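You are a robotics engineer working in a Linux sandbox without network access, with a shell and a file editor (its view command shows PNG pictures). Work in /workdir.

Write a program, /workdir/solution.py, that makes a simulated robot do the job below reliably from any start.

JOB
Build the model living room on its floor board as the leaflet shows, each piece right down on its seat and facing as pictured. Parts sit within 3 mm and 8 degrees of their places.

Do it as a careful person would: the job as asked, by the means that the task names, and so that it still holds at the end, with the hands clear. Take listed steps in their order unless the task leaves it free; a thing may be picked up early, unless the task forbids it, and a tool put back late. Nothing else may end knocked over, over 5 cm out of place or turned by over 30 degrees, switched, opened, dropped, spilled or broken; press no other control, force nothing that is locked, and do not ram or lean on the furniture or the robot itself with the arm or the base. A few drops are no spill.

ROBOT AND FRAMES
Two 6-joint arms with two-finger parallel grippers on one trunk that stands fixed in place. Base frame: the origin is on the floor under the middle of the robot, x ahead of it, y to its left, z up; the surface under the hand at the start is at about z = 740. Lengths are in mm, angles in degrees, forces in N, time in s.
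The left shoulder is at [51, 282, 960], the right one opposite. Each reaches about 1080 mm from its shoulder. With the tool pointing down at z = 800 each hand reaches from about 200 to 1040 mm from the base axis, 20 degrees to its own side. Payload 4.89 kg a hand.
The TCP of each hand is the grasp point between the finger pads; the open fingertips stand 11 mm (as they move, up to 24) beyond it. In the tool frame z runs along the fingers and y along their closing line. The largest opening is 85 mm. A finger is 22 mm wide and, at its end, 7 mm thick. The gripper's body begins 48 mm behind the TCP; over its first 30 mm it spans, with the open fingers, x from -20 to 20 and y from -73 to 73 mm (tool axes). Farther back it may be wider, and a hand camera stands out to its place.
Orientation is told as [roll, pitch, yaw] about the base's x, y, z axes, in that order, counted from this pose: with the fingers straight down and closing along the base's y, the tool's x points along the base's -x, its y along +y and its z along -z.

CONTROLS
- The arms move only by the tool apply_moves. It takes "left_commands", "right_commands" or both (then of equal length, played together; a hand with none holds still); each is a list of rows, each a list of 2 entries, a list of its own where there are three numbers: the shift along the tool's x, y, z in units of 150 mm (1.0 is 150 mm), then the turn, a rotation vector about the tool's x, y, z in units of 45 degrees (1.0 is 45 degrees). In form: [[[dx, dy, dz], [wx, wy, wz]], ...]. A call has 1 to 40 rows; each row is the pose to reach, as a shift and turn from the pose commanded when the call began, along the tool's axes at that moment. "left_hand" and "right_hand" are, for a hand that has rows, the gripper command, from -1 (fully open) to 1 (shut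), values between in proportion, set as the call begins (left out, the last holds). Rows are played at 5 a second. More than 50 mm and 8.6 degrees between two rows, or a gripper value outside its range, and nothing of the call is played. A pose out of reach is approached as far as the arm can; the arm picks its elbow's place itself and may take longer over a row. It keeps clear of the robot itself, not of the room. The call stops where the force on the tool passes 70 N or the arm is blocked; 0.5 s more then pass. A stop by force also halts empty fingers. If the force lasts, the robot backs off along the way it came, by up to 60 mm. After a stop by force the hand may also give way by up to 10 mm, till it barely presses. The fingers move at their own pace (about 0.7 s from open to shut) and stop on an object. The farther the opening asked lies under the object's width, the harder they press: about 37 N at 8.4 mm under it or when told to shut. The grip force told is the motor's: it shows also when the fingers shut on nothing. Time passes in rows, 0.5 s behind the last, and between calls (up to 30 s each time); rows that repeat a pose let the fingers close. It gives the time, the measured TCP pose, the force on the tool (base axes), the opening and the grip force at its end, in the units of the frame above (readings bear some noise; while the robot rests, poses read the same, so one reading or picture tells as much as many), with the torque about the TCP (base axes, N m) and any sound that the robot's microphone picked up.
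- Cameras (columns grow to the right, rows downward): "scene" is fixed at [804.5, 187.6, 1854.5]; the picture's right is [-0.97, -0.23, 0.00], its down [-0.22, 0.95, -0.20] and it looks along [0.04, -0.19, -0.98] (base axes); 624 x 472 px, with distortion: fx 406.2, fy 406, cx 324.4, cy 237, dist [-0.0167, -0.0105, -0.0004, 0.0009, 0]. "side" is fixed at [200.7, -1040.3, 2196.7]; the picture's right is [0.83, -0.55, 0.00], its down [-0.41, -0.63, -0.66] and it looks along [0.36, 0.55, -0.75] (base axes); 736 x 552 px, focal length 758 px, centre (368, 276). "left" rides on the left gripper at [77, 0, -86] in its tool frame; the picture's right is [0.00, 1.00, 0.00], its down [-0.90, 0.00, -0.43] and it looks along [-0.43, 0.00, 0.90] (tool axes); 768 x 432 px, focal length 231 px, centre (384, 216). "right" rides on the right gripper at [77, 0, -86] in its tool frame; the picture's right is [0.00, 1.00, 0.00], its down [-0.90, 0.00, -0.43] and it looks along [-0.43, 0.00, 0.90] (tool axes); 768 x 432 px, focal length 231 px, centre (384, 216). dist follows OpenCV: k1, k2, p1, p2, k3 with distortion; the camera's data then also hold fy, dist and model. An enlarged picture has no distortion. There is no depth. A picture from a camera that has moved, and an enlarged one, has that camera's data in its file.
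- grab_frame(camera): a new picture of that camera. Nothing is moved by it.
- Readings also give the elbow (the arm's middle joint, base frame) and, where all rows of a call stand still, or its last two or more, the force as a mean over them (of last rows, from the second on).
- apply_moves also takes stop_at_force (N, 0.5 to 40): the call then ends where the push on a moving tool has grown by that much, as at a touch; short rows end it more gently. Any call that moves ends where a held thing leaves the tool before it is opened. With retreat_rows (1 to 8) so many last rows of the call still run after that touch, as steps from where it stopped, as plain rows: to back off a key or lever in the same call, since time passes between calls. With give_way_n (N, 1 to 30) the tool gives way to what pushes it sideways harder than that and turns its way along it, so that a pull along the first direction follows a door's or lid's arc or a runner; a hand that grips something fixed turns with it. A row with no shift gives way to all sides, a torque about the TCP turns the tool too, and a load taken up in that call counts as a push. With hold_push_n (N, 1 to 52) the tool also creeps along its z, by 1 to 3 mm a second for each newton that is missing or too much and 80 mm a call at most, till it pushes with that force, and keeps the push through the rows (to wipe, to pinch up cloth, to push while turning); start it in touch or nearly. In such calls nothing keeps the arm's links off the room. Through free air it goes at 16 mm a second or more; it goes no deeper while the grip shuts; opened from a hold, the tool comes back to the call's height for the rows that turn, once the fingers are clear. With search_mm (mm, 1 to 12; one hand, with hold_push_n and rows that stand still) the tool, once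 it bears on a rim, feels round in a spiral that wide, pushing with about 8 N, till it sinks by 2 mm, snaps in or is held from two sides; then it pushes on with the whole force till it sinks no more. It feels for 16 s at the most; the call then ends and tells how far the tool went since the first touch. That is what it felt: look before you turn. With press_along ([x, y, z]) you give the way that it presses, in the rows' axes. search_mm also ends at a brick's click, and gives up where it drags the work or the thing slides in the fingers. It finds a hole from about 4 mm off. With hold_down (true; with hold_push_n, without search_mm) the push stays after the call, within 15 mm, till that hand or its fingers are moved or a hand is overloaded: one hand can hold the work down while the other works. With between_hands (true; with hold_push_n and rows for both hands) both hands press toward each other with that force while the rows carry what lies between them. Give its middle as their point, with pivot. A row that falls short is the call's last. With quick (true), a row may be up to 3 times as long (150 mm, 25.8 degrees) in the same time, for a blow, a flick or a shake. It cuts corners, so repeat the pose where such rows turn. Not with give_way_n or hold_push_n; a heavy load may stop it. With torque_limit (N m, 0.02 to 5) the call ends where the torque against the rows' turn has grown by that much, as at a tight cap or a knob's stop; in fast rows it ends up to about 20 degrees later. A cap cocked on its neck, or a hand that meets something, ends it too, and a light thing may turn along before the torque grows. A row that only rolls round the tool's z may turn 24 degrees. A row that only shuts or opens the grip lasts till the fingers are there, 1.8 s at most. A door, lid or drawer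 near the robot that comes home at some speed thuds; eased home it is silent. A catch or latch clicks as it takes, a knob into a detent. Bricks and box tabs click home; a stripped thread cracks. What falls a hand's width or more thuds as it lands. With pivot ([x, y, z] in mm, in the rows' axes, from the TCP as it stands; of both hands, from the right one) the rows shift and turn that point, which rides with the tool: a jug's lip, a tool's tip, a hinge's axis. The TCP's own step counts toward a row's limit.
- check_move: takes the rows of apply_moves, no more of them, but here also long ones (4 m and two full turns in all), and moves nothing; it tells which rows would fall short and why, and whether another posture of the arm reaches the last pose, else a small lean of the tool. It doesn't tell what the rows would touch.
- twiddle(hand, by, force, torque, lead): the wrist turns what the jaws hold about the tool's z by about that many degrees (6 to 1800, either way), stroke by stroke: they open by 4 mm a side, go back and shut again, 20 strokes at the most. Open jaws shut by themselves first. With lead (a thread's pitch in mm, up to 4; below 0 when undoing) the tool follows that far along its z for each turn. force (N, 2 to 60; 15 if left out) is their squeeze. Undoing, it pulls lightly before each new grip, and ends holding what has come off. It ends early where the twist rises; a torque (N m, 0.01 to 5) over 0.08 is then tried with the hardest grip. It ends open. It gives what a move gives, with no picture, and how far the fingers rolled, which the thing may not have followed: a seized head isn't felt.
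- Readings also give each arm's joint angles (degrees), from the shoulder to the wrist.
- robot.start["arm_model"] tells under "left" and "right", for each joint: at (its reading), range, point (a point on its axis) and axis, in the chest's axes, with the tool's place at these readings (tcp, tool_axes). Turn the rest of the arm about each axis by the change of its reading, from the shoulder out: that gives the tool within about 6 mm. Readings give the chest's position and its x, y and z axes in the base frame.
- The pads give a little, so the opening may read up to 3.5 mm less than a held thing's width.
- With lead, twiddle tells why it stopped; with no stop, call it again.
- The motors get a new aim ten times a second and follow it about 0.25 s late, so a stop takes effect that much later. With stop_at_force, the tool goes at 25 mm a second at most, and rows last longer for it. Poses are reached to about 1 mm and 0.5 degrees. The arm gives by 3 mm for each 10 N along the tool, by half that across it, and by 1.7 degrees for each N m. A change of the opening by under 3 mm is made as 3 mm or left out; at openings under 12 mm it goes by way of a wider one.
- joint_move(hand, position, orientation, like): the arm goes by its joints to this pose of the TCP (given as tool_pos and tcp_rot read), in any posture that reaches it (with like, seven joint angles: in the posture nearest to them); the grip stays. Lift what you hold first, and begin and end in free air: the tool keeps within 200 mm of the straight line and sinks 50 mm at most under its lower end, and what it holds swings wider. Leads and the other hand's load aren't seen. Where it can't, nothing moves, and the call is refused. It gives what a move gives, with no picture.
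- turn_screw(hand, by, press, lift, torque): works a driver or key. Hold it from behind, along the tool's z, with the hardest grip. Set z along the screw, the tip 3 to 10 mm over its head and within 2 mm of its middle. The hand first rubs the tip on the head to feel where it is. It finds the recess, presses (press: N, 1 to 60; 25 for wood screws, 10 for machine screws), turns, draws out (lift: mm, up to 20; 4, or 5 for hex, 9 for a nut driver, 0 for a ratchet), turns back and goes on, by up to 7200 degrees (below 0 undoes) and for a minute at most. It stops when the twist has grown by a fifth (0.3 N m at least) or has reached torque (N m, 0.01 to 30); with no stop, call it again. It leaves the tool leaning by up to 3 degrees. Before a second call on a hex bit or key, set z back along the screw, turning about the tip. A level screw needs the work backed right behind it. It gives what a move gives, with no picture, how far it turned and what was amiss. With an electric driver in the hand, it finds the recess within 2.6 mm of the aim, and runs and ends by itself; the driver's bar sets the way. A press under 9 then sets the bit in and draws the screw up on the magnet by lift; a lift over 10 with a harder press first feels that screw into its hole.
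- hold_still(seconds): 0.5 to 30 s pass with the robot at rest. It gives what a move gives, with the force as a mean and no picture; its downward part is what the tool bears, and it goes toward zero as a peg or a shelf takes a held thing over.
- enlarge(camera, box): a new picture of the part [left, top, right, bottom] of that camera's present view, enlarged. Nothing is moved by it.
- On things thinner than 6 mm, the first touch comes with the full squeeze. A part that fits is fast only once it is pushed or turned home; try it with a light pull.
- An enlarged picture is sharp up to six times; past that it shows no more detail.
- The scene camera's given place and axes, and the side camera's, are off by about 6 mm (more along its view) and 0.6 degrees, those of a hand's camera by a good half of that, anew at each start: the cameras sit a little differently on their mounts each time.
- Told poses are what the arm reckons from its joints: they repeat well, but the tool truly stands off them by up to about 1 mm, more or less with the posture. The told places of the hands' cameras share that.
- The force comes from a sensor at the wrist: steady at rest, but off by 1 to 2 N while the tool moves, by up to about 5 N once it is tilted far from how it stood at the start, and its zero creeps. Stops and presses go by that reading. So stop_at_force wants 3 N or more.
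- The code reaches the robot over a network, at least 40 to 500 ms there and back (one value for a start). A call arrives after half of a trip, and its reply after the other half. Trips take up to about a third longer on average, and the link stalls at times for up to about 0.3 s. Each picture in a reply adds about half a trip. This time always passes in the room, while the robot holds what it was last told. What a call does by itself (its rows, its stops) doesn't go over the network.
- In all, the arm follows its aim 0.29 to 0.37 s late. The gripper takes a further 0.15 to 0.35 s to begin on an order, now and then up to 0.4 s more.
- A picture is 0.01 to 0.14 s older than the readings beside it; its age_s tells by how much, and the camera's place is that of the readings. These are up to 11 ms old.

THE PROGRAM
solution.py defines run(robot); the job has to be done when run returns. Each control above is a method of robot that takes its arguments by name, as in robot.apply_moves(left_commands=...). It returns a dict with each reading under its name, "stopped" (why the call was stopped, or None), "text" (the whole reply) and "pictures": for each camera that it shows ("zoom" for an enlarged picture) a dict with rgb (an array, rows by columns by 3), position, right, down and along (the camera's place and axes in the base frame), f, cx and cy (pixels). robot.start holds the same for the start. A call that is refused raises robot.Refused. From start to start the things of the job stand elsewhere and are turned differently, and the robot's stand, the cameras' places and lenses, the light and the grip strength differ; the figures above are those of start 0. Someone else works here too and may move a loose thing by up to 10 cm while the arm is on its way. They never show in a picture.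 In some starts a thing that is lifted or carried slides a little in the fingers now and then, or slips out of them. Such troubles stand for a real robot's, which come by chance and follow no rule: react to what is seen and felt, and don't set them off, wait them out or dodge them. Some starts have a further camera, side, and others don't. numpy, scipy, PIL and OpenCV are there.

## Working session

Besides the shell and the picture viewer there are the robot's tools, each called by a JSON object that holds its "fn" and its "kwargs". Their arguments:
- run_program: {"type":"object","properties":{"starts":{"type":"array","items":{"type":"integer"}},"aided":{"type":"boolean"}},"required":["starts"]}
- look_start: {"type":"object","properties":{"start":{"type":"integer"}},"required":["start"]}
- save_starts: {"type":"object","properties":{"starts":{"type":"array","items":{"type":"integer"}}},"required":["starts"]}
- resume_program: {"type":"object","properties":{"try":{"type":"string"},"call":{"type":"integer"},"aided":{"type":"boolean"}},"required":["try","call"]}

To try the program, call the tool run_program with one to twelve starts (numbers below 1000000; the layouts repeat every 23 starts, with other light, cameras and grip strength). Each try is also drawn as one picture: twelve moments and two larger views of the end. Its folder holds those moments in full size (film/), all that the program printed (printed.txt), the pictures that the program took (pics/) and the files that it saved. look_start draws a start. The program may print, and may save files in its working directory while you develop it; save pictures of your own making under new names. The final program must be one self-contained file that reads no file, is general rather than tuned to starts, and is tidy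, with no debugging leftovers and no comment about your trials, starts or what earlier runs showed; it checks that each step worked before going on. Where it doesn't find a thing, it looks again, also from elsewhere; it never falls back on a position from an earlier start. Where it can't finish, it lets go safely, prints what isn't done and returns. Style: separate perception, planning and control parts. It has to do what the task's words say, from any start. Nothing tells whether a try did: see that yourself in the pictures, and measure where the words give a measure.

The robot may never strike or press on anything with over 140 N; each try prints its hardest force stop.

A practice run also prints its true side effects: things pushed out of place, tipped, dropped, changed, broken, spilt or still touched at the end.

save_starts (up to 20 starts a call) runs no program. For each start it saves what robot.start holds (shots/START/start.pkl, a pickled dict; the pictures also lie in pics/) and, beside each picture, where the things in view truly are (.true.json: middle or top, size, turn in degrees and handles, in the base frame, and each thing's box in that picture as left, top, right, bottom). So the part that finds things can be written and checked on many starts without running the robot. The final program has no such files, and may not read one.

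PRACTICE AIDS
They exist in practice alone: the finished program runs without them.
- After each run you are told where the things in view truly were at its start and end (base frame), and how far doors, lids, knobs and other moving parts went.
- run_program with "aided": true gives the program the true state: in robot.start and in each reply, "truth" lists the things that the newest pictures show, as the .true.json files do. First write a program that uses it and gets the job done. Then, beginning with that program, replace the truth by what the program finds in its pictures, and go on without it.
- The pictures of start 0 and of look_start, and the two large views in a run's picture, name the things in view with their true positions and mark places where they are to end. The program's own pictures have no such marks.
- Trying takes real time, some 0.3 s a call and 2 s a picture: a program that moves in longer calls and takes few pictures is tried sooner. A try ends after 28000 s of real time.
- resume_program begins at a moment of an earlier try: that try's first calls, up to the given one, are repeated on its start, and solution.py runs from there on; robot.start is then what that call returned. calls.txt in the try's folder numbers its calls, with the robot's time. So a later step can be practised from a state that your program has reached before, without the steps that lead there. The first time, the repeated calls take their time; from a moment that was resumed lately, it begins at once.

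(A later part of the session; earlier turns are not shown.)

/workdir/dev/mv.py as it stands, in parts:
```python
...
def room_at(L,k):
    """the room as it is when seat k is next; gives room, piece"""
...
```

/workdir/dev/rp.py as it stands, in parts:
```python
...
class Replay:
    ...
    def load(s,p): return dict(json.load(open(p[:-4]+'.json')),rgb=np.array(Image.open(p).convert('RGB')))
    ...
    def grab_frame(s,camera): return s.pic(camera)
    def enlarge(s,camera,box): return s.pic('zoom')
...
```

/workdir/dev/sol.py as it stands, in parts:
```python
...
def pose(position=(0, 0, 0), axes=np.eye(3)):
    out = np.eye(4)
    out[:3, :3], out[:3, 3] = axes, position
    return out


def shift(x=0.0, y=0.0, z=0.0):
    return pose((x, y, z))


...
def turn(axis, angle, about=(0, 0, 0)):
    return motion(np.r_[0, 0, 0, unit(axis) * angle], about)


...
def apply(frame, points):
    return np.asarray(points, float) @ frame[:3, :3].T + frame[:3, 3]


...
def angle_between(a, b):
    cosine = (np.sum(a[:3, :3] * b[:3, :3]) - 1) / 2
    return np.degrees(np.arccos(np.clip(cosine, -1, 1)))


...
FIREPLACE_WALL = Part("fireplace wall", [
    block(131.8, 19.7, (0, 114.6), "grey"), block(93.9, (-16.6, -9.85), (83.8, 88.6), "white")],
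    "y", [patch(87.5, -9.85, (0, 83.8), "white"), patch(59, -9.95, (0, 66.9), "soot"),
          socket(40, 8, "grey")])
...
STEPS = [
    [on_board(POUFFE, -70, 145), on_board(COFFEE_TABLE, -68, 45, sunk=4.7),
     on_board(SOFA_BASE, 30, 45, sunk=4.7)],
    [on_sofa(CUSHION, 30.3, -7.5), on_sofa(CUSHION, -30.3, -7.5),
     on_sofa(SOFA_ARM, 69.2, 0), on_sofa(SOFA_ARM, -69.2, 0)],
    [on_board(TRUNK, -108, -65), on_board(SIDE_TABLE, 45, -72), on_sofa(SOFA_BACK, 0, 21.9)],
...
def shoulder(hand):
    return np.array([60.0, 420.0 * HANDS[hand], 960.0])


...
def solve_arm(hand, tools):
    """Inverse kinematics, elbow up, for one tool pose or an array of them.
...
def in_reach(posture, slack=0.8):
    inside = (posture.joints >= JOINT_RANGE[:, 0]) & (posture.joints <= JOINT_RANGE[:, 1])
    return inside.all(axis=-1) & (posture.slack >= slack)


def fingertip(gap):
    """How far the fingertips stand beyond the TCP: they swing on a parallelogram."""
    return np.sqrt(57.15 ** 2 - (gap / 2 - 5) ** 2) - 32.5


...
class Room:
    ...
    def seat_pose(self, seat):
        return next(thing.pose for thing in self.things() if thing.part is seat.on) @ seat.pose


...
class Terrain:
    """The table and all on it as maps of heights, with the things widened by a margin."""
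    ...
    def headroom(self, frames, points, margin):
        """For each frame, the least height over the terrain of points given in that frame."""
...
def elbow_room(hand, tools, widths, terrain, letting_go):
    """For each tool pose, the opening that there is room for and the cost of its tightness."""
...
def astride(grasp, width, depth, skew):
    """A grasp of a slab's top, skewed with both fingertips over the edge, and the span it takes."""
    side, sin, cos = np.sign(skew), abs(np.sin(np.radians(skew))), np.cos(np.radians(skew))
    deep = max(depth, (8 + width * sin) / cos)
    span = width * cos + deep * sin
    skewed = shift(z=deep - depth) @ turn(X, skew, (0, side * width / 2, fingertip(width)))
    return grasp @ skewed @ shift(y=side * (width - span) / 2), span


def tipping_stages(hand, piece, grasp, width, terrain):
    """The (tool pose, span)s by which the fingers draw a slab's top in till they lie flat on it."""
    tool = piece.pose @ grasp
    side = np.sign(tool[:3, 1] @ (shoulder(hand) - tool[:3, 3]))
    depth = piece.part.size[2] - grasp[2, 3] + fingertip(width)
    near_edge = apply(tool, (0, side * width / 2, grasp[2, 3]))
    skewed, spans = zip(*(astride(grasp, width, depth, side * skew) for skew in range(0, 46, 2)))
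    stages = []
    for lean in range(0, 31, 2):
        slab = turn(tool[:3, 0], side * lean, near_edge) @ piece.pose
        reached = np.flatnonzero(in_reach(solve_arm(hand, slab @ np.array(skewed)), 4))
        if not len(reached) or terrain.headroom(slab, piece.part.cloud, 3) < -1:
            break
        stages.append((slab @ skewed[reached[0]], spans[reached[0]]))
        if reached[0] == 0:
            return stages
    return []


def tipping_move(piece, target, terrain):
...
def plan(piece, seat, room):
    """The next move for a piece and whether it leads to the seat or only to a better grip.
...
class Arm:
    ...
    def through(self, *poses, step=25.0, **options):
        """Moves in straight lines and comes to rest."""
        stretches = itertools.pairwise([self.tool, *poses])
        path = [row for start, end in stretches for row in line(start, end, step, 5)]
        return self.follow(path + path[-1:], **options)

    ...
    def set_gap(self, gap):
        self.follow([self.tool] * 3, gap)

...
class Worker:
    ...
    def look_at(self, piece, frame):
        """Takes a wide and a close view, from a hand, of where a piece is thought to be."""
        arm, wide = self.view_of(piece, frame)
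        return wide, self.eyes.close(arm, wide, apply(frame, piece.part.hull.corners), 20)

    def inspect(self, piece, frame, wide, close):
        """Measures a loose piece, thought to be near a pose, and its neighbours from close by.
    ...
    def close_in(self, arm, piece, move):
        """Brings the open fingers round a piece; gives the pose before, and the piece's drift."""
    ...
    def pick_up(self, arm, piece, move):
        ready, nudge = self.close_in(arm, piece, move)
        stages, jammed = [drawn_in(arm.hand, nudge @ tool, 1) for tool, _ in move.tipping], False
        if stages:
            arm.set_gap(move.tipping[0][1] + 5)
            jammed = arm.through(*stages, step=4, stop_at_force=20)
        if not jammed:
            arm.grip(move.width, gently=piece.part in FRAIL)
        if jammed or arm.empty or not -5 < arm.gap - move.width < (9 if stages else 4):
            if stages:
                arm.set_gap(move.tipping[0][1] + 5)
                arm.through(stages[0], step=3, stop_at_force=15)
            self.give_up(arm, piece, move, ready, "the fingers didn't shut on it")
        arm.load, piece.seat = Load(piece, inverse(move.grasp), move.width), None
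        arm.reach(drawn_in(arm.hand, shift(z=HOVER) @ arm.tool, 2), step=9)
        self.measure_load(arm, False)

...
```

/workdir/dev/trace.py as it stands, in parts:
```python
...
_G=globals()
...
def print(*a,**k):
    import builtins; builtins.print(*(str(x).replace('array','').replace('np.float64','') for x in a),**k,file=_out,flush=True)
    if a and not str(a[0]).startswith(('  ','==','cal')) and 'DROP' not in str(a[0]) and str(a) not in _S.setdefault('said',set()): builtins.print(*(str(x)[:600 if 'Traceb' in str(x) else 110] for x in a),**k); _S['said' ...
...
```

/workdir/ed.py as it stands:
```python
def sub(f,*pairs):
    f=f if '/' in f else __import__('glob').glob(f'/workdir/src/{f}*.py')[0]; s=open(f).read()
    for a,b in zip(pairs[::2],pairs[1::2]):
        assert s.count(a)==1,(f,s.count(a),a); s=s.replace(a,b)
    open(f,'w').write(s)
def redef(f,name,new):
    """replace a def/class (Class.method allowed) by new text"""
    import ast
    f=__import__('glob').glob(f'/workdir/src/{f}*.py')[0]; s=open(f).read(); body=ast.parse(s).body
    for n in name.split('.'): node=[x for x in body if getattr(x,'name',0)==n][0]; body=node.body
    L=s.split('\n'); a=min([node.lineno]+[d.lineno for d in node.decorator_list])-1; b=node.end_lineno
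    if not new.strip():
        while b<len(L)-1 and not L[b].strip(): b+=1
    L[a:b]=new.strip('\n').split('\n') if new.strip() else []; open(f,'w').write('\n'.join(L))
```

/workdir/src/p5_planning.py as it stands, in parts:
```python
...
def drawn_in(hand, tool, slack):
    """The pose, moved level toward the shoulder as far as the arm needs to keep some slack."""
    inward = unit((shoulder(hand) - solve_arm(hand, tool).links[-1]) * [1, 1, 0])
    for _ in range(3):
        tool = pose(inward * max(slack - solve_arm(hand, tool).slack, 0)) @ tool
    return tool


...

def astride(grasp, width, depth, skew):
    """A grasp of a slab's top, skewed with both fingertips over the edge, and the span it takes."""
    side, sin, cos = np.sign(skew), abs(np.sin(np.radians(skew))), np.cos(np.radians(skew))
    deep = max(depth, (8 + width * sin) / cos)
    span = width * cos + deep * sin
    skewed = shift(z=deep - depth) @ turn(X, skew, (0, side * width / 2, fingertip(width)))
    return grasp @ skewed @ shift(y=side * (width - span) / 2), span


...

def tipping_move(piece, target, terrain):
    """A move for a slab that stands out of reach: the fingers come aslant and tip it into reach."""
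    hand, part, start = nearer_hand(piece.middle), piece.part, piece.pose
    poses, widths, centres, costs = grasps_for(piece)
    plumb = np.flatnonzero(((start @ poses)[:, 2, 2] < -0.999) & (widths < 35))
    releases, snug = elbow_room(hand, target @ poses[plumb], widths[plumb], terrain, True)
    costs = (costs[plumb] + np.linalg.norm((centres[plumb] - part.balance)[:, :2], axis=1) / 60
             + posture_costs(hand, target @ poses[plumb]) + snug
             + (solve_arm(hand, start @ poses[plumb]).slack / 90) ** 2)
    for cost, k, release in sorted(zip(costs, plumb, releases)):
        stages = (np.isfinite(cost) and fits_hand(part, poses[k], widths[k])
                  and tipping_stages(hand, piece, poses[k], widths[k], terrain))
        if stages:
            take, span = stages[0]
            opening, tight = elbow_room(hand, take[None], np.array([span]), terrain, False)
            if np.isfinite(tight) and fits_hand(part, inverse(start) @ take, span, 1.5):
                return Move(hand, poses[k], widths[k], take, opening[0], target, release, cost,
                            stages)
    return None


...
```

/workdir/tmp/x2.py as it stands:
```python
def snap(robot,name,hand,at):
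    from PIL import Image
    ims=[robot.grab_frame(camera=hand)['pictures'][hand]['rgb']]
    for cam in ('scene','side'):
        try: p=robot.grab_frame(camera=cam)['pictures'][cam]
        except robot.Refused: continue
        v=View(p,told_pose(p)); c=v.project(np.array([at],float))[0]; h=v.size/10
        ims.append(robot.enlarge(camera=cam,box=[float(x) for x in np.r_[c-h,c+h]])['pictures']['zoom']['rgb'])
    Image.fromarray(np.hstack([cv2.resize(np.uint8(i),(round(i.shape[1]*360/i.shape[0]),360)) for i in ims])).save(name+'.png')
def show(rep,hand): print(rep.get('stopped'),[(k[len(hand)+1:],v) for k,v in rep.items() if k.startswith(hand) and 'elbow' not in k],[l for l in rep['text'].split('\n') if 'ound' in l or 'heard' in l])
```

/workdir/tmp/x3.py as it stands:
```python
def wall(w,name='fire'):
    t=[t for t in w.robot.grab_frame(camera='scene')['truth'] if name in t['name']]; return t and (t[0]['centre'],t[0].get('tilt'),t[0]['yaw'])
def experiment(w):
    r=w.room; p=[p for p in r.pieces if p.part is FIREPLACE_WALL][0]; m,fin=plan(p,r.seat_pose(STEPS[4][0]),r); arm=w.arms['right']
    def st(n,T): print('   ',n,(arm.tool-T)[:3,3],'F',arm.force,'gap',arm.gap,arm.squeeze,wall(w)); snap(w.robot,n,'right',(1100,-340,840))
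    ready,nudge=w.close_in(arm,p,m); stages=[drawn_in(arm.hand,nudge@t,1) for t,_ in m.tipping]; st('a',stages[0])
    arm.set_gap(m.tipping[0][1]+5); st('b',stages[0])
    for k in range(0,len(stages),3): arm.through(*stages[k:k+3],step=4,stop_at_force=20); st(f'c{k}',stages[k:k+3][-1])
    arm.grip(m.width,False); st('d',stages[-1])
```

```bash
cd /workdir && cat dev/trace.py dev/resume.py | head -120; cat tmp/state_2304.py | cut -c1-200 | head -30; cat build.py
```

```text
# ---- development tracing ----
import pickle as _pk, time as _tm, traceback as _tb
np.set_printoptions(precision=1,suppress=True,linewidth=200,floatmode='fixed')
_S={'n':0,'calls':0,'log':[],'w':None,'truth':{},'last':None}
def _rel(A,B):
    return np.r_[(B-A)[:3,3],turn_between(A,B)]
def _loc(A,B):
    D=inverse(A)@B; return np.r_[D[:3,3],turn_between(np.eye(4),D)]
class _Robot:
    def __init__(s,r): s.r=r; s.start=r.start; s.Refused=r.Refused
    def __getattr__(s,k):
        def call(**kw):
            _S['calls']+=1; rep=getattr(s.r,k)(**kw)
            for p in rep.get('pictures',{}).values(): _S['n']+=1; p['n']=_S['n']
            if rep.get('stopped'): print('   stop:',rep['stopped'][:110]) if 'as much as was asked' not in rep['stopped'] else 0
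            if k not in('enlarge','grab_frame'):
                _S['last']=rep
                for l in rep['text'].split('\n'):
                    if any(w in l.lower() for w in('sound','heard','short','thud','click','search','felt')): print('   text:',l[:200])
            _S['log'].append(('call',k,kw,{a:b for a,b in rep.items() if a!='pictures'}))
            return rep
        return call
_vi=View.__init__
def _vinit(s,picture,camera,screens=()): _vi(s,picture,camera,screens); s.n=picture.get('n',_S['n'])
View.__init__=_vinit
def _note(kind,part,F,view,**kw):
    w=_S['w']; _S['log'].append(('fit',kind,part.name,F,view.n,view.camera.copy(),dict(kw,things=[(t.part.name,t.pose) for t in w.room.things()],arms={h:(a.tool,a.gap) for h,a in w.arms.items()})))
def _wrap(owner,name,after=None,before=None):
    f=owner[name] if isinstance(owner,dict) else getattr(owner,name)
    def g(*a,**k):
        if before: before(*a,**k)
        r=f(*a,**k)
        if after: after(r,*a,**k)
        return r
    owner.__setitem__(name,g) if isinstance(owner,dict) else setattr(owner,name,g)
_G=globals()
def _plan(r,piece,seat,room,*a,**k):
    m,fin=r; p=piece
    if m is None: return print('   no plan',piece.pose[:3,3],piece.pose[2,:3])
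    a,b=solve_arm(m.hand,m.take),solve_arm(m.hand,m.target@m.grasp); tip=apply(m.grasp,fingertip(m.width)*Z)
    print(f'   plan {p.pose[:2,3]} {"" if fin else "VIA "+str(m.target[:2,3])} {m.hand[0]} w{m.width:.0f} o{m.opening:.0f}/{m.release:.0f} tilt{np.degrees(np.arccos(np.clip(-m.grasp[2,2],-1,1))):.0f} tip{tip} skew{angle_between(m.take,p.pose@m.grasp):.0f} lean{np.degrees(np.arccos(min(1,m.target[2,2]))):.0f} sl{a.slack:.0f}/{b.slack:.0f} c{m.cost:.1f}')
_wrap(_G,'plan',lambda *a:(_plan(*a),_S.pop('inplan')),lambda *a:_S.__setitem__('inplan',1))
_wrap(_G,'clearing_move',lambda r,piece,room:_S.get('inplan') or _plan((r,False),piece,None,room) or r and print('     from',piece.pose[2,:3],'to',r.target[2,:3]))
_wrap(_G,'righting_haul',lambda r,piece,room:print('   haul',piece.middle,heading(piece.pose[:3,0]).round(),r and (list(r.holds),apply(r.path[-1],piece.part.middle),heading(r.path[-1][:3,0]).round(),len(r.path))))
def _tum(r,part,guess,points,views,*a):
    for v in views: _note('tumbled',part,r.pose,v,guess=guess)
    print(f'   tumbled p{views[0].n} {part.name} q{r.quality:.2f} sh{r.share:.2f}',apply(r.pose,part.middle),r.pose[2,:3],'lead',apply(guess,part.middle))
_wrap(_G,'find_tumbled',_tum)
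def _rw(r,part,s,views,others):
    if len(part.twins)>1 and (not r[1] or not upright(r[0]) or r[0] is not s): print('   way',r[1],r[0][2,:3],f'turned {angle_between(s,r[0]):.0f}',[[m and round(float(m),2) for m in (f(part,r[0]@t,views[0],others) for f in (front_match,socket_match))] for t in part.twins] if part.marks else '')
_wrap(_G,'right_way_round',_rw)
_wrap(Worker,'both',lambda r,w,*a,**k:print('   both',r and r[:30],*[(a.tool[:3,3],a.force) for a in w.arms.values()]))
_wrap(_G,'attempt',before=lambda w,seat,wary:_S.__setitem__('begun',1) or _pk.dump(_S['log'],open('log.pkl','wb')) or print(f'== {seat.part.name} #{int(not wary)} call {_S["calls"]} t {_S["last"]["time_s"]:.0f} real {_tm.time()-_S["t0"]:.0f}'))
def _near(r,part,guess,view,*a,**k):
    _note('near',part,r.pose,view,guess=guess); print(f'   near p{view.n} {part.name} q{r.quality:.2f} sh{r.share:.2f}',_rel(guess,r.pose)[[0,1,5]])
_wrap(_G,'find_near',_near)
def _held(r,part,guess,pinch,view,*a,**k):
    _note('held',part,r.pose,view,guess=guess,pinch=pinch); print(f'   held p{view.n} s{r.support:.2f} len{r.seen:.0f}',_loc(pinch,r.pose@inverse(guess)@pinch),'gap',[(a.gap,round(a.squeeze)) for a in _S['w'].arms.values() if a.load])
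_wrap(_G,'find_held',_held)
for _f in('fit_part','refit'): _wrap(_G,_f,lambda r,*a,**k:_S.__setitem__('fit',r))
def _bc(r,room,view): _S['bc']=r; _S['bcn']=view.n; _note('board',BOARD,_S['fit'].pose,view); print(f'   board s{_S["fit"].support:.2f} len{_S["fit"].seen:.0f}',_rel(room.board.pose,r@room.board.pose)[:3])
_wrap(_G,'board_correction',_bc)
_wrap(Worker,'lower',lambda r,w,arm,target,*a,**k:print(f'   lower {r:.1f} off',_rel(target,arm.tool@arm.load.pose),'F',arm.force))
_wrap(Worker,'feel_for_seat',lambda r,w,arm,target,*a,**k:print(f'   FEEL {r:.1f} off',_rel(target,arm.tool@arm.load.pose),'F',arm.force))
def _cs(r,w,piece,seat,wide,close):
    if _S.pop('bcn',None)!=wide.n: return
    f=_S['fit']; _note('seat',piece.part,f.pose,close); F=_S['bc']@f.pose; print(f'   SEATED {r} p{close.n} s{f.support:.2f} len{f.seen:.0f}',_rel(nearest_like(piece.part,w.room.seat_pose(seat),F),F))
_wrap(Worker,'check_seated',_cs)
def _cal(r,e,shots): _S['log'].append(('cal',(e.mount_error,e.arm_error))); print('cal',[round(float(s[2].support),2) for s in shots],*[_loc(np.eye(4),e.mount_error[h]) for h in HANDS],e.arm_error['left'],_loc(np.eye(4),e.room.board.pose),f'pads {_S["fit"].support:.2f}')
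_wrap(Eyes,'calibrate',_cal)
def _search(r,part,rests,view,*a,**k):
    if r: _note('search',part,r[0].pose,view)
    if not r or r[0].quality<SURE or _S.get('begun'): print(f'   search p{view.n} {part.name} x{len(rests)}',*(f'q{s.quality:.2f} {s.pose[:3,3]} {s.pose[2,:3]}' for s in r[:2]))
_wrap(_G,'search',_search)
_wrap(Worker,'__init__',lambda r,w,robot:_S.__setitem__('w',w))
_run=run
def run(robot):
    _S['t0']=_tm.time()
    try: _run(_Robot(robot))
    except Exception: print(_tb.format_exc())
    print('end calls',_S['calls'],'pics',_S['n'],'t',_S['last']['time_s'],'real',round(_tm.time()-_S['t0']),'cpu',round(_tm.process_time()))
    _pk.dump(_S['log'],open('log.pkl','wb'))
_out=open('trace.txt','w')
def print(*a,**k):
    import builtins; builtins.print(*(str(x).replace('array','').replace('np.float64','') for x in a),**k,file=_out,flush=True)
    if a and not str(a[0]).startswith(('  ','==','cal')) and 'DROP' not in str(a[0]) and str(a) not in _S.setdefault('said',set()): builtins.print(*(str(x)[:600 if 'Traceb' in str(x) else 110] for x in a),**k); _S['said'].add(str(a))
_wrap(_G,'follow_board',lambda r,room,view,radius:r and print('   BOARD moved',radius,room.board.pose[:3,3],heading(room.board.pose[:3,0]).round(1)))
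# resume.py RUN CALL [extra files]: solution.py that starts with the state known at that call
from rv import *
import re,subprocess
r,call=sys.argv[1],int(sys.argv[2]); n=0; last=None; cal=None
for e in rlog(r):
    if e[0]=='call':
        n+=1
        if n>call: break
    elif e[0]=='fit': last=e
    elif e[0]=='cal': cal=e[1]
    elif e[0]=='base': n=e[1]
if cal is None:
    l=next(l for l in open(rdir(r)+'/trace.txt') if l.startswith('cal')); g=[np.array(x.split(),float) for x in re.findall(r'\[([^\]]*)\]',l)[1:4]]
    cal=({'left':motion(g[0]),'right':motion(g[1])},{'left':g[2],'right':-g[2]})
things=[(a,F.round(5).tolist()) for a,F in last[6]['things']]
open('/workdir/tmp/state.py','w').write(f'''
def _bearings(w):
    L={things}
    _S['calls']={call}; _S['log'].append(('base',{call})); _S['begun']=1
    for t in [w.room.board,w.room.leaflet]+w.room.pieces:
        for i,(n,F) in enumerate(L):
            if n==t.part.name:
                F=np.array(L.pop(i)[1]); u,_,v=np.linalg.svd(F[:3,:3]); t.pose=pose(F[:3,3],u@v); break
    w.room.centre=w.room.board.pose[:3,3].copy()
    for seat in sum(STEPS,[]):
        for p in w.room.loose():
            if p.part is seat.part and any(t.part is seat.on for t in w.room.things()) and distance(p.pose,w.room.seat_pose(seat))<.2: p.seat=seat
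    w.eyes.lenses={{}}
    for c in ('scene','side','left','right'):
        with contextlib.suppress(w.eyes.robot.Refused): w.eyes.lenses[c]=w.eyes.robot.grab_frame(camera=c)['pictures'][c]; w.eyes.mount_error[c]=np.eye(4)
    w.eyes.mount_error.update({{k:np.array(v) for k,v in { {k:v.tolist() for k,v in cal[0].items() if k in HANDS} }.items()}})
    w.eyes.arm_error={{k:np.array(v) for k,v in { {k:v.tolist() for k,v in cal[1].items()} }.items()}}
    _S['log'].append(('cal',(w.eyes.mount_error,w.eyes.arm_error)))

def _bearings(w):
    L=[('floor board', [[1.0, 0.00223, 0.0, 864.70629], [-0.00223, 1.0, 0.0, -76.21346], [0.0, 0.0, 1.0, 740.83709], [0.0, 0.0, 0.0, 1.0]]), ('leaflet', [[-0.01968, 0.99981, 0.0, 1082.70574], [-0.9998
    _S['calls']=466; _S['log'].append(('base',466)); _S['begun']=1
    for t in [w.room.board,w.room.leaflet]+w.room.pieces:
        for i,(n,F) in enumerate(L):
            if n==t.part.name:
                F=np.array(L.pop(i)[1]); u,_,v=np.linalg.svd(F[:3,:3]); t.pose=pose(F[:3,3],u@v); break
    w.room.centre=w.room.board.pose[:3,3].copy()
    for seat in sum(STEPS,[]):
        for p in w.room.loose():
            if p.part is seat.part and any(t.part is seat.on for t in w.room.things()) and distance(p.pose,w.room.seat_pose(seat))<.2: p.seat=seat
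    w.eyes.lenses={}
    for c in ('scene','side','left','right'):
        with contextlib.suppress(w.eyes.robot.Refused): w.eyes.lenses[c]=w.eyes.robot.grab_frame(camera=c)['pictures'][c]; w.eyes.mount_error[c]=np.eye(4)
    w.eyes.mount_error.update({k:np.array(v) for k,v in {'left': [[0.9999983271540969, -0.0007339511306837208, -0.0016754118137915208, 1.0705499789668327], [0.0007263326559614073, 0.999989415315606, -
    w.eyes.arm_error={k:np.array(v) for k,v in {'left': [-0.48099316992191876, -0.39384201495964144, 0.2929810016358365], 'right': [0.48099316992191876, 0.39384201495964144, -0.2929810016358365]}.item
    _S['log'].append(('cal',(w.eyes.mount_error,w.eyes.arm_error)))
    for a in w.arms.values(): w.eyes.wide(a); a.set_gap(FULL_GAP)
    if 'experiment' in _G: experiment(w); raise Setback('experiment over')
    w.recover(); w.eyes.align(*next(w.overviews())); w.survey()
Worker.get_bearings=_bearings
import glob,sys
def text(): return ''.join(open(f).read() for f in sorted(glob.glob('/workdir/src/p*.py')))
if __name__=='__main__':
    t=text(); open('/workdir/dev/sol.py','w').write(t)
    if len(sys.argv)>1:
        open('/workdir/solution.py','w').write(t+''.join('\n'+open(f).read() for f in sys.argv[1:] if f!='final'))
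```

```bash
cd /workdir && cat > tmp/x4.py <<'EOF'
def run(robot):
    np.set_printoptions(precision=1,suppress=True)
    import builtins
    r=robot.start; builtins.print(r.get('stopped'),[(k[6:],v) for k,v in r.items() if k.startswith('right') and 'elbow' not in k])
    rep=robot.grab_frame(camera='scene'); builtins.print([(t['centre'],t.get('tilt'),t['yaw']) for t in rep['truth'] if 'fire' in t['name']])
    snap(robot,'a','right',(1100,-340,840))
    from PIL import Image
    Image.fromarray(np.uint8(robot.enlarge(camera='right',box=[284,60,484,220])['pictures']['zoom']['rgb'])).save('z.png')
EOF
python3 build.py dev/trace.py tmp/x2.py tmp/x4.py; ls runs/024* runs/025*
```

```text
runs/024_start2304:
calls.txt
film
film.png
pics
printed.txt
s0.png
s1.png
solution.py

runs/025_start2304:
calls.txt
film
film.png
pics
printed.txt
s0.png
solution.py
```

{"fn": "resume_program", "kwargs": {"try": "023_start2304", "call": 472, "aided": true}}

```text
start 2304: the program ran to its end; ended at 924 s after 7 calls; force stops 0; side effects: model hearth is still touched; picture: runs/027_start2304/film.png
truly, at the start (base frame, mm): model window wall middle [1027.0, 179.0, 797.0], turned -90.0 degrees; model fireplace wall middle [1115.0, -383.0, 797.0], turned -88.0 degrees; model sofa base middle [657.0, 212.0, 759.0], turned -116.0 degrees; model sofa arm middle [925.0, 352.0, 753.0], turned -62.0 degrees; model seat cushion middle [855.0, 212.0, 746.0], turned -83.0 degrees; model sofa arm middle [778.0, 302.0, 753.0], turned -76.0 degrees; model seat cushion middle [923.0, 184.0, 746.0], turned -91.0 degrees; model sofa back middle [970.0, 205.0, 761.0], turned -92.0 degrees; model coffee table middle [643.0, -227.0, 760.0], turned -126.0 degrees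; model sideboard middle [979.0, -356.0, 775.0], turned -84.0 degrees; model armchair middle [641.0, -482.0, 766.0], turned -99.0 degrees; model trunk middle [942.0, -501.0, 755.0], turned -87.0 degrees; model pouffe middle [847.0, -317.0, 755.0], turned -102.0 degrees; model side table middle [819.0, -396.0, 762.0], turned -63.0 degrees; model tree middle [729.0, -444.0, 772.0], turned -129.0 degrees; model lamp stand middle [924.0, -313.0, 788.0], turned -92.0 degrees
truly, at the end (base frame, mm): model window wall middle [775.0, 285.0, 797.0], turned -90.0 degrees; model fireplace wall middle [1097.0, -383.0, 797.0], turned -88.0 degrees; model sofa base middle [895.0, -30.0, 774.0], turned -90.0 degrees; model sofa arm middle [895.0, 39.0, 801.0], turned -90.0 degrees; model seat cushion middle [888.0, -60.0, 794.0], turned -90.0 degrees; model sofa arm middle [896.0, -99.0, 801.0], turned -90.0 degrees; model seat cushion middle [888.0, 1.0, 794.0], turned -90.0 degrees; model sofa back middle [917.0, -30.0, 809.0], turned -90.0 degrees; model coffee table middle [797.0, -30.0, 775.0], turned -90.0 degrees; model sideboard middle [805.0, -232.0, 795.0], turned 180.0 degrees; model armchair middle [830.0, -150.0, 786.0], turned -180.0 degrees; model trunk middle [757.0, -140.0, 775.0], turned -90.0 degrees; model pouffe middle [795.0, 70.0, 775.0], turned -102.0 degrees; model side table middle [910.0, -147.0, 782.0], turned -63.0 degrees; model tree middle [920.0, -225.0, 792.0], turned -130.0 degrees; model lamp stand middle [920.0, 78.0, 808.0], turned -91.0 degrees
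None [('tool_pos', [1063.0, -325.3, 865.7]), ('tcp_rot', [27.1, 0.0, -87.5]), ('contact_force', [-1.1, -0.8, 15.1]), ('wrist_torque', [0.11, -0.21, 0.05]), ('finger_gap', 37.2), ('grip_force', 4.4), ('joint angles', [-2.8, 74.3, 0.0, 21.6, 122.8, 87.6, 85.3]), ("joints allow a turn about the tool's z of", [90.0, -260.0])]
[([1097.0, -383.0, 797.0], 18, -88.0)]
```

View /workdir/runs/027_start2304/a.png

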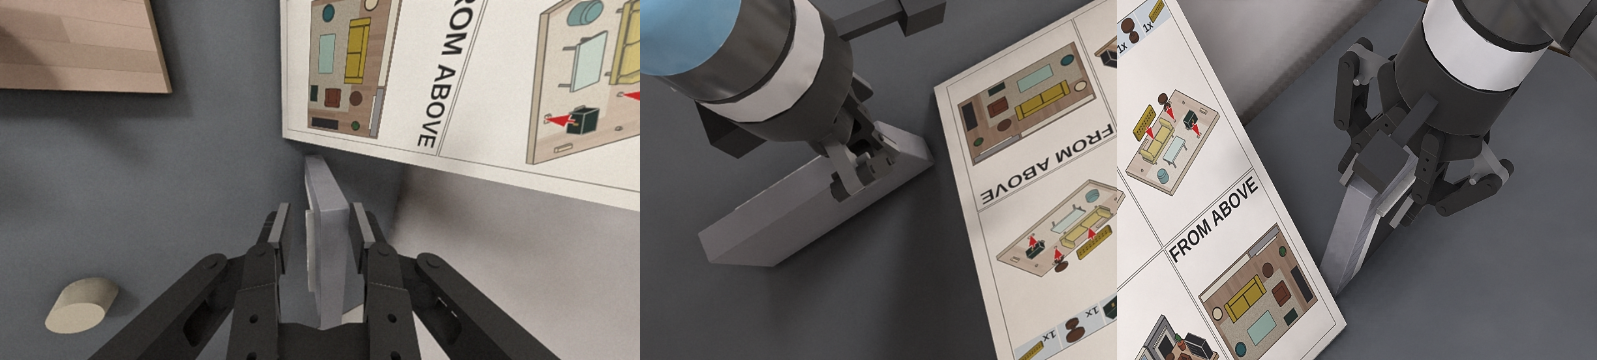

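View /workdir/runs/027_start2304/z.png

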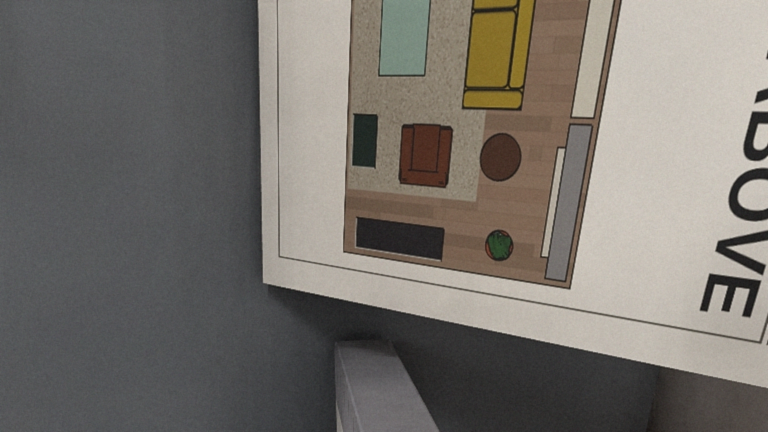

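```bash
cd /workdir && cat dev/mv.py | head -40; cat > tmp/t1.py <<'EOF'
import sys; sys.path.insert(0,'dev')
from mv import *
np.set_printoptions(precision=1,suppress=True)
r=room_at(4,14)
r=r[0] if isinstance(r,tuple) else r
p=[p for p in r.pieces if p.part is FIREPLACE_WALL][0]
m,fin=plan(p,r.seat_pose(STEPS[4][0]),r)
g=m.tipping[0][1]+5; prev=None
for k,(t,s) in enumerate(m.tipping):
    tips=apply(t,[(0,a*g/2,fingertip(g)) for a in(-1,1)])
    print(2*k,round(s,1),t[:3,3],round(np.degrees(np.arccos(-t[2,2]))),tips[:,[0,2]].ravel(),solve_arm(m.hand,t).joints,solve_arm(m.hand,t).slack.round(1))
EOF
python3 tmp/t1.py
```

```text
"""offline: the job's logic with a perfect worker; one piece is moved by somebody"""
from pl import *
class Done(Exception): pass
class W:
    def __init__(s,room,goal,V=0): s.room,s.goal,s.log,s.V=room,goal,[],V
    def say(s,t): s.log.append(t); s.V and print('  ',t,flush=True)
    def look_at(s,p,F):
        h=nearer_hand(F[:3,3])
        if next(viewpoints(h,shift(420,480*HANDS[h],1050)@TOOL_DOWN,p,F,s.room),None) is None: raise Unseen('no view')
        return None,None
    def check_seated(s,*a): return False
    def inspect(s,*a): return True
    def use(s,h): return h
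    def pick_up(s,arm,p,m): s.p=p; p.seat=None
    def set_down(s,arm,m): s.say(f'{s.p.part.name}>{m.target[:2,3].round().astype(int)} c{m.cost:.0f}'+'T'*bool(m.tipping)); s.p.pose=m.target
    def mount(s,arm,m,seat):
        s.say(f'{s.p.part.name} seat c{m.cost:.0f}'); s.p.pose=s.room.seat_pose(seat); s.p.seat=seat
        if s.p is s.goal: raise Done
        return True
    def recover(s): s.say('SETBACK')
    def survey(s): pass
def room_at(L,k):
    """the room as it is when seat k is next; gives room, piece"""
    r=room_of(L); seats=sum(STEPS,[])
    for i,seat in enumerate(seats):
        ps=[p for p in r.loose() if p.part is seat.part]
        if not ps: continue
        p=min(ps,key=lambda p:distance(p.pose,r.seat_pose(seat)))
        if i==k: return r,p
        p.pose,p.seat=r.seat_pose(seat),seat
    return r,None
def play(r,p,V=0):
    w=W(r,p,V); sol.print=lambda *a:None
    try: build(w,(Setback,)); ok=False
    except Done: ok=True
    return ok,w.log
if __name__=='__main__':
    r,p=room_at(22,4); p.pose=pose((977,247,740))@turn(Z,115); print(play(r,p,1)[0])
    r,p=room_at(22,4); p.pose=pose((977,247,740))@turn(Z,115); b=in_the_way(p,r); print(b and b.part.name)
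    wall=[q for q in r.pieces if q.part is WINDOW_WALL][0]
0 31.2 [1107.9 -443.3  857.9] 38 [1107.9  828.6 1136.4  850.9] [-10.4  81.   14.6 133.   82.4  80.2] 6.6
2 29.2 [1104.9 -443.4  860. ] 36 [1103.8  830.6 1133.1  851.9] [-10.3  81.6  12.  129.   82.8  80. ] 4.5
4 28.2 [1101.2 -443.5  860.7] 36 [1100.2  831.3 1129.5  852.6] [-10.4  79.5  16.2 131.1  82.8  79.9] 8.1
6 26.6 [1098.1 -443.6  862.2] 34 [1096.   832.9 1126.   853.2] [-10.3  80.   13.7 127.1  83.1  79.7] 5.8
8 25.8 [1094.3 -443.8  862.6] 34 [1092.2  833.3 1122.3  853.6] [-10.4  78.1  17.6 129.1  83.1  79.7] 9.6
10 25.1 [1091.6 -443.9  862.2] 32 [1088.5  833.  1119.2  852.2] [-10.3  79.1  14.5 125.   83.5  79.5] 6.5
12 24.8 [1088.2 -444.   861.5] 32 [1085.1  832.3 1115.8  851.5] [-10.4  77.5  18.  126.9  83.5  79.5] 10.1
14 24.0 [1085.5 -444.1  860.6] 30 [1081.4  831.5 1112.8  849.6] [-10.3  78.6  14.7 122.8  83.9  79.3] 6.7
16 23.5 [1082.1 -444.2  859.6] 30 [1078.   830.5 1109.3  848.7] [-10.4  77.   18.2 124.6  83.9  79.3] 10.3
18 22.6 [1079.4 -444.3  858.5] 28 [1074.3  829.5 1106.2  846.6] [-10.3  78.3  14.7 120.4  84.3  79.1] 6.7
20 22.1 [1076.  -444.4  857.3] 28 [1070.8  828.3 1102.8  845.3] [-10.3  76.7  18.2 122.3  84.2  79.1] 10.2
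22 20.9 [1073.3 -444.5  855.8] 26 [1067.1  827.1 1099.7  843. ] [-10.3  78.1  14.4 118.   84.7  78.9] 6.5
24 20.3 [1069.9 -444.6  854.4] 26 [1063.8  825.7 1096.3  841.6] [-10.3  76.5  17.9 119.9  84.6  78.9] 10.0
26 19.7 [1066.6 -444.7  852.8] 26 [1060.4  824.1 1093.   840. ] [-10.4  75.2  20.8 121.5  84.6  78.9] 13.4
```

```bash
cd /workdir && cat > tmp/t2.py <<'EOF'
import pickle,glob,numpy as np
np.set_printoptions(precision=1,suppress=True)
out=[]
for f in sorted(glob.glob('runs/0[12]*/log.pkl')):
    try: L=[e for e in pickle.load(open(f,'rb')) if e[0]=='call' and e[1]=='apply_moves']
    except Exception as e: continue
    for i,e in enumerate(L):
        if e[2].get('stop_at_force')==20 and i+2<len(L):
            h='left' if 'left_commands' in e[2] else 'right'
            F=lambda k:np.array(L[k][3][h+'_contact_force'])
            out.append(f"{f[5:-8].replace('_start','_')} n{len(e[2][h+'_commands'])} {np.linalg.norm(F(i-1)-F(i-2)):.0f}/{np.linalg.norm(F(i)-F(i-2)):.0f}/{np.linalg.norm(F(i+1)-F(i-2)):.0f}{'S' if e[3]['stopped'] else ''}")
print(len(out),' | '.join(out))
EOF
python3 tmp/t2.py
```

```text
53 016_28 n9 0/1/1 | 016_28 n8 0/1/1 | 016_30 n8 0/1/1 | 016_30 n3 0/0/1 | 016_30 n8 1/1/0 | 016_33 n12 0/0/1 | 016_33 n7 1/1/1 | 016_34 n11 0/0/0 | 016_34 n11 1/1/1 | 016_36 n12 0/1/6 | 016_36 n9 1/1/1 | 016_36 n10 1/0/1 | 016_37 n11 0/1/1 | 016_37 n7 0/1/1 | 017_41 n10 0/0/0 | 017_42 n5 0/1/1 | 017_42 n12 0/1/1 | 017_42 n10 1/1/1 | 017_43 n11 0/1/0 | 017_43 n10 1/0/1 | 017_46 n13 0/1/0 | 017_46 n10 1/1/1 | 017_58 n11 1/2/1 | 017_63 n12 1/1/1 | 017_63 n10 1/1/0 | 019_38 n7 1/1/1 | 019_38 n13 0/0/1 | 019_38 n13 0/1/1 | 019_39 n12 0/1/0 | 019_39 n4 0/1/1 | 019_45 n3 0/1/1 | 019_45 n9 0/1/1 | 019_45 n8 0/0/0 | 019_51 n9 0/1/1 | 019_51 n8 1/0/1 | 019_55 n8 1/0/0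 | 019_56 n12 1/0/0 | 019_56 n7 1/1/1 | 022_101 n8 0/1/1 | 022_101 n13 0/1/0 | 022_104 n11 0/0/1 | 022_106 n3 0/1/1 | 022_106 n11 0/1/1 | 022_106 n7 1/1/1 | 022_110 n10 0/1/1 | 022_112 n11 1/1/1 | 022_112 n10 1/0/0 | 022_115 n13 0/1/1 | 022_115 n10 0/1/1 | 026_2304 n4 0/1/1 | 026_2304 n5 1/1/0 | 026_2304 n4 1/1/1 | 026_2304 n4 1/1/1
```

```bash
cd /workdir && cat > tmp/e1.py <<'EOF'
from ed import *
sub('p5',"deep = max(depth, (8 + width * sin) / cos)","deep = max(depth, (13 + width * sin) / cos)")
redef('p5','tipping_stages','''def tipping_stages(hand, piece, grasp, width, terrain):
    """The (tool pose, span)s by which the fingers draw a slab's top in till they lie flat on it."""
    def slab(lean):
        return turn(tool[:3, 0], side * lean, near_edge) @ piece.pose

    def stage(lean, skew):
        skewed, span = astride(grasp, width, depth, side * skew)
        return slab(lean) @ skewed, span

    tool = piece.pose @ grasp
    side = np.sign(tool[:3, 1] @ (shoulder(hand) - tool[:3, 3]))
    depth = piece.part.size[2] - grasp[2, 3] + fingertip(width)
    near_edge = apply(tool, (0, side * width / 2, grasp[2, 3]))
    first, last = (next((end for end in ends if in_reach(solve_arm(hand, stage(*end)[0]), 5)), None)
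                   for ends in ([(0, skew) for skew in range(48)], [(lean, 0) for lean in range(31)]))
    if not (first and last) or terrain.headroom(slab(last[0]), piece.part.cloud, 3) < -1:
        return []
    return [stage(*between) for between in np.linspace(first, last, last[0] + 1)]
''')
sub('p6',"jammed = arm.through(*stages, step=4, stop_at_force=20)","jammed = arm.through(*stages, step=4, stop_at_force=6)")
EOF
cp -r src tmp/src_023; PYTHONPATH=. python3 tmp/e1.py && python3 build.py && python3 tmp/t1.py | awk 'NR%3==1'; cat dev/pl.py | head -40
```

```text
0 35.2 [1109.5 -443.2  852.8] 38 [1107.6  822.6 1139.2  847.3] [-10.4  82.2  12.9 132.5  82.4  80.2] 5.2
6 32.2 [1104.6 -443.4  855.1] 36 [1101.9  825.  1134.2  848.8] [-10.4  81.   14.1 130.9  82.7  80. ] 6.1
12 29.7 [1099.6 -443.6  856.9] 35 [1096.   826.9 1128.9  849.9] [-10.4  80.   15.  129.3  83.   79.8] 7.0
18 27.5 [1094.4 -443.8  858.3] 33 [1090.1  828.3 1123.6  850.4] [-10.3  79.1  15.9 127.7  83.3  79.6] 7.8
24 25.6 [1089.2 -443.9  859.2] 32 [1084.   829.4 1118.2  850.5] [-10.3  78.3  16.5 126.   83.5  79.5] 8.5
30 23.9 [1083.9 -444.1  859.7] 30 [1078.   830.  1112.6  850.2] [-10.3  77.6  17.1 124.3  83.8  79.3] 9.0
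36 22.7 [1079.2 -444.3  858.5] 29 [1072.4  829.  1107.6  848.3] [-10.3  77.3  17.  122.4  84.1  79.1] 9.0
42 21.5 [1074.6 -444.4  856.6] 27 [1067.   827.3 1102.8  845.6] [-10.3  77.2  16.7 120.5  84.4  79. ] 8.7
48 20.2 [1070.1 -444.6  854.4] 26 [1061.7  825.3 1097.9  842.6] [-10.3  77.2  16.2 118.5  84.7  78.9] 8.2
from dv import *
def room_of(s):
    r=Room(); r.leaflet.pose,sh,r.board.pose=pickle.load(open('/workdir/dev/leaf.pkl','rb'))[s%23]; T=tposes(s)+[(LAMP_SHADE,sh)]
    r.centre=r.board.pose[:3,3].copy()
    for p in r.pieces:
        for i,(q,F) in enumerate(T):
            if q is p.part: p.pose=T.pop(i)[1]; break
    return r
def desc(m,p):
    a,b=solve_arm(m.hand,m.take),solve_arm(m.hand,m.target@m.grasp); tip=apply(m.grasp,fingertip(m.width)*Z)
    return f'{m.hand[0]} w{m.width:.0f} o{m.opening:.0f}/{m.release:.0f} tilt{np.degrees(np.arccos(-m.grasp[2,2])):.0f} tip{tip.round(1)} skew{angle_between(m.take,p.pose@m.grasp):.0f} lean{np.degrees(np.arccos(min(1,m.target[2,2]))):.0f} sl{a.slack:.0f}/{b.slack:.0f} j6 {a.joints[5]:.0f}/{b.joints[5]:.0f} c{m.cost:.1f}'+(f' pull{distance(m.take,m.tipping[-1][0]):.0f} span{m.tipping[0][1]:.0f} n{len(m.tipping)}' if m.tipping else '')
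if __name__=='__main__':
  V='-v' in sys.argv
  if V:
    for p in PARTS.values(): t=time.time(); print(p.name,len(grasps(p,False).costs),len(p.rests()),len(p.cloud),round(time.time()-t,1),end='; ')
  for s in [int(a) for a in sys.argv[1:] if a!='-v']:
    r=room_of(s); t0=time.time(); out=''
    for seat in sum(STEPS,[]):
        p=min((p for p in r.pieces if p.part is seat.part and p.seat is None and p.pose is not None),key=lambda p:distance(p.pose,r.seat_pose(seat)),default=None)
        if p is None:
            p=next(p for p in r.pieces if p.part is seat.part and p.seat is None); p.pose=r.seat_pose(seat); p.seat=seat; continue
        for k in range(5):
            t=time.time(); m,fin=plan(p,r.seat_pose(seat),r)
            if m is None:
                b=in_the_way(p,r,r.seat_pose(seat) if fin else None); m=b and clearing_move(b,r)
                if not m: out+=f'\n  {p.part.name} NO PLAN {fin} {p.pose[:2,3]} {b and b.part.name}'; break
                out+=f'\n  {p.part.name} CLEAR {b.part.name} {m.target[:2,3].round()} {desc(m,b)} {time.time()-t:.0f}s'; b.pose=m.target; continue
            ro=route(m.hand,drawn_in(m.hand,shift(z=HOVER)@m.take,1),gate(m.hand,m.target@m.grasp,m.width,Load(p,inverse(m.grasp),m.width),Terrain(r,p)),m.width,Load(p,inverse(m.grasp),m.width),Terrain(r,p))
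            if V or not fin or ro is None or (m.cost>5 and p.part not in WALLS): out+=f'\n  {p.part.name} {"" if fin else m.target[:2,3].round()} {desc(m,p)} rows {ro and len(ro)} {time.time()-t:.0f}s'
            p.pose=m.target
            if fin: break
        p.pose=r.seat_pose(seat); p.seat=seat
    print('start',s,f'{time.time()-t0:.0f}s',out,flush=True)
```

```bash
cd /workdir && nproc && cat > tmp/t3.py <<'EOF'
import sys; sys.path.insert(0,'dev')
from mv import *
for L in map(int,sys.argv[1:]):
    o=f'{L:2d}'
    for k in (14,15):
        r,p=room_at(L,k); m,fin=plan(p,r.seat_pose(sum(STEPS,[])[k]),r)
        if not m: o+=' | NONE'; continue
        tip=apply(m.grasp,fingertip(m.width)*Z); T=Terrain(r,p)
        o+=f' | {"" if fin else "VIA "}{m.hand[0]} x{tip[0]:.0f} z{tip[2]:.0f} c{m.cost:.1f}'
        if m.tipping: o+=f' sk{angle_between(m.take,p.pose@m.grasp):.0f} n{len(m.tipping)} sl{min(solve_arm(m.hand,t).slack for t,_ in m.tipping):.0f} e{elbow_room(m.hand,m.tipping[-1][0][None],np.array([m.tipping[0][1]]),T,False)[1][0]}'
    print(o,flush=True)
EOF
export OMP_NUM_THREADS=1; seq 0 22 | xargs -P 4 -n 3 python3 tmp/t3.py | sort -n
```

```text
2
 0 | VIA r x-28 z93 c3.2 sk41 n27 sl6 e0.0 | VIA l x-12 z87 c1.5 sk23 n18 sl5 e0.0
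 1 | VIA r x-20 z93 c1.9 sk23 n17 sl5 e0.0 | VIA l x-12 z87 c1.3 sk21 n16 sl7 e0.0
 2 | VIA r x60 z96 c3.5 sk27 n19 sl6 e0.0 | VIA l x-12 z87 c1.1 sk17 n13 sl7 e0.0
 3 | VIA r x0 z93 c1.0 sk16 n12 sl6 e0.0 | VIA l x-12 z87 c1.2 sk19 n14 sl6 e0.0
 4 | VIA r x60 z96 c4.7 sk38 n26 sl5 e0.0 | VIA l x-12 z87 c1.3 sk20 n15 sl7 e0.0
 5 | VIA r x0 z93 c1.4 sk20 n16 sl5 e0.0 | VIA l x12 z87 c1.1 sk17 n13 sl7 e0.0
 6 | r x48 z39 c6.4 | VIA l x12 z87 c2.0 sk28 n20 sl5 e0.0
 7 | VIA r x0 z93 c1.1 sk16 n13 sl6 e0.0 | VIA l x-12 z87 c1.1 sk17 n13 sl6 e0.0
 8 | VIA r x60 z96 c4.2 sk34 n24 sl7 e0.0 | VIA l x12 z87 c1.3 sk20 n16 sl6 e0.0
 9 | VIA r x0 z93 c1.1 sk16 n13 sl6 e0.0 | VIA l x12 z87 c2.2 sk32 n23 sl7 e0.0
10 | VIA r x60 z96 c3.4 sk27 n19 sl6 e0.0 | VIA l x12 z87 c0.9 sk13 n11 sl5 e0.0
11 | VIA r x-20 z93 c1.8 sk23 n18 sl5 e0.0 | VIA l x12 z87 c1.7 sk24 n18 sl6 e0.0
12 | VIA r x28 z93 c2.1 sk23 n17 sl6 e0.0 | l x-88 z60 c7.5
13 | VIA r x0 z93 c1.3 sk19 n15 sl5 e0.0 | VIA l x-12 z87 c1.6 sk23 n17 sl5 e0.0
14 | VIA r x24 z93 c1.9 sk23 n17 sl5 e0.0 | VIA l x-12 z87 c0.9 sk15 n12 sl9 e0.0
15 | VIA r x60 z96 c3.7 sk29 n21 sl7 e0.0 | VIA l x12 z87 c2.5 sk32 n23 sl5 e0.0
16 | VIA r x-60 z96 c3.3 sk24 n18 sl6 e0.0 | VIA l x-12 z87 c2.0 sk28 n21 sl6 e0.0
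17 | VIA r x60 z96 c3.1 sk23 n17 sl6 e0.0 | VIA l x-12 z87 c1.6 sk24 n18 sl8 e0.0
18 | VIA r x0 z93 c1.6 sk22 n17 sl6 e0.0 | l x-88 z42 c7.0
19 | VIA r x60 z96 c3.6 sk27 n20 sl6 e0.0 | VIA l x-12 z87 c1.4 sk21 n16 sl5 e0.0
20 | VIA r x-40 z93 c2.3 sk23 n18 sl5 e0.0 | VIA l x-12 z87 c1.5 sk22 n17 sl7 e0.0
21 | VIA r x60 z96 c3.7 sk29 n21 sl8 e0.0 | VIA l x-12 z87 c3.1 sk39 n27 sl7 e0.0
22 | VIA r x0 z93 c1.4 sk20 n15 sl5 e0.0 | VIA l x-12 z87 c1.0 sk16 n13 sl6 e0.0
```

```bash
cd /workdir && sed -i 's/(13 + width \* sin)/(11 + width * sin)/' src/p5_planning.py && python3 - <<'EOF'
import re
old=open('tmp/src_023/p5_planning.py').read()
a=old[old.index('def astride'):old.index('def tipping_move')].replace('astride','astride0').replace('tipping_stages','stages0')
open('tmp/x3.py','w').write(a+'''
def experiment(w):
    r=w.room; p=[p for p in r.pieces if p.part is FIREPLACE_WALL][0]; arm=w.arms['right']; new=_G['tipping_stages']
    for old,dz in ((1,0),(1,1.5),(1,3),(0,0),(0,3),(0,5),(0,7),(0,9)):
        _G['tipping_stages']=stages0 if old else new
        m,fin=plan(p,r.seat_pose(STEPS[4][0]),r)
        ready,nudge=w.close_in(arm,p,m); nudge=shift(z=dz)@nudge; stages=[drawn_in(arm.hand,nudge@t,1) for t,_ in m.tipping]
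        if dz: arm.through(stages[0])
        arm.set_gap(m.tipping[0][1]+5); f0=arm.force
        s=arm.through(*stages,step=4,stop_at_force=6)
        print('T',old,dz,bool(s),(arm.tool-stages[-1])[:3,3],'F',arm.force-f0,arm.gap,wall(w))
        arm.set_gap(m.tipping[0][1]+5); s=arm.through(stages[0],step=3,stop_at_force=15); arm.set_gap(m.opening); arm.through(ready); print('B',bool(s),wall(w),dz,old)
        w.inspect(p,p.pose,*w.look_at(p,p.pose))
''')
EOF
python3 build.py dev/trace.py tmp/state_2304.py tmp/x2.py tmp/x3.py
```

```text
(no output)
```

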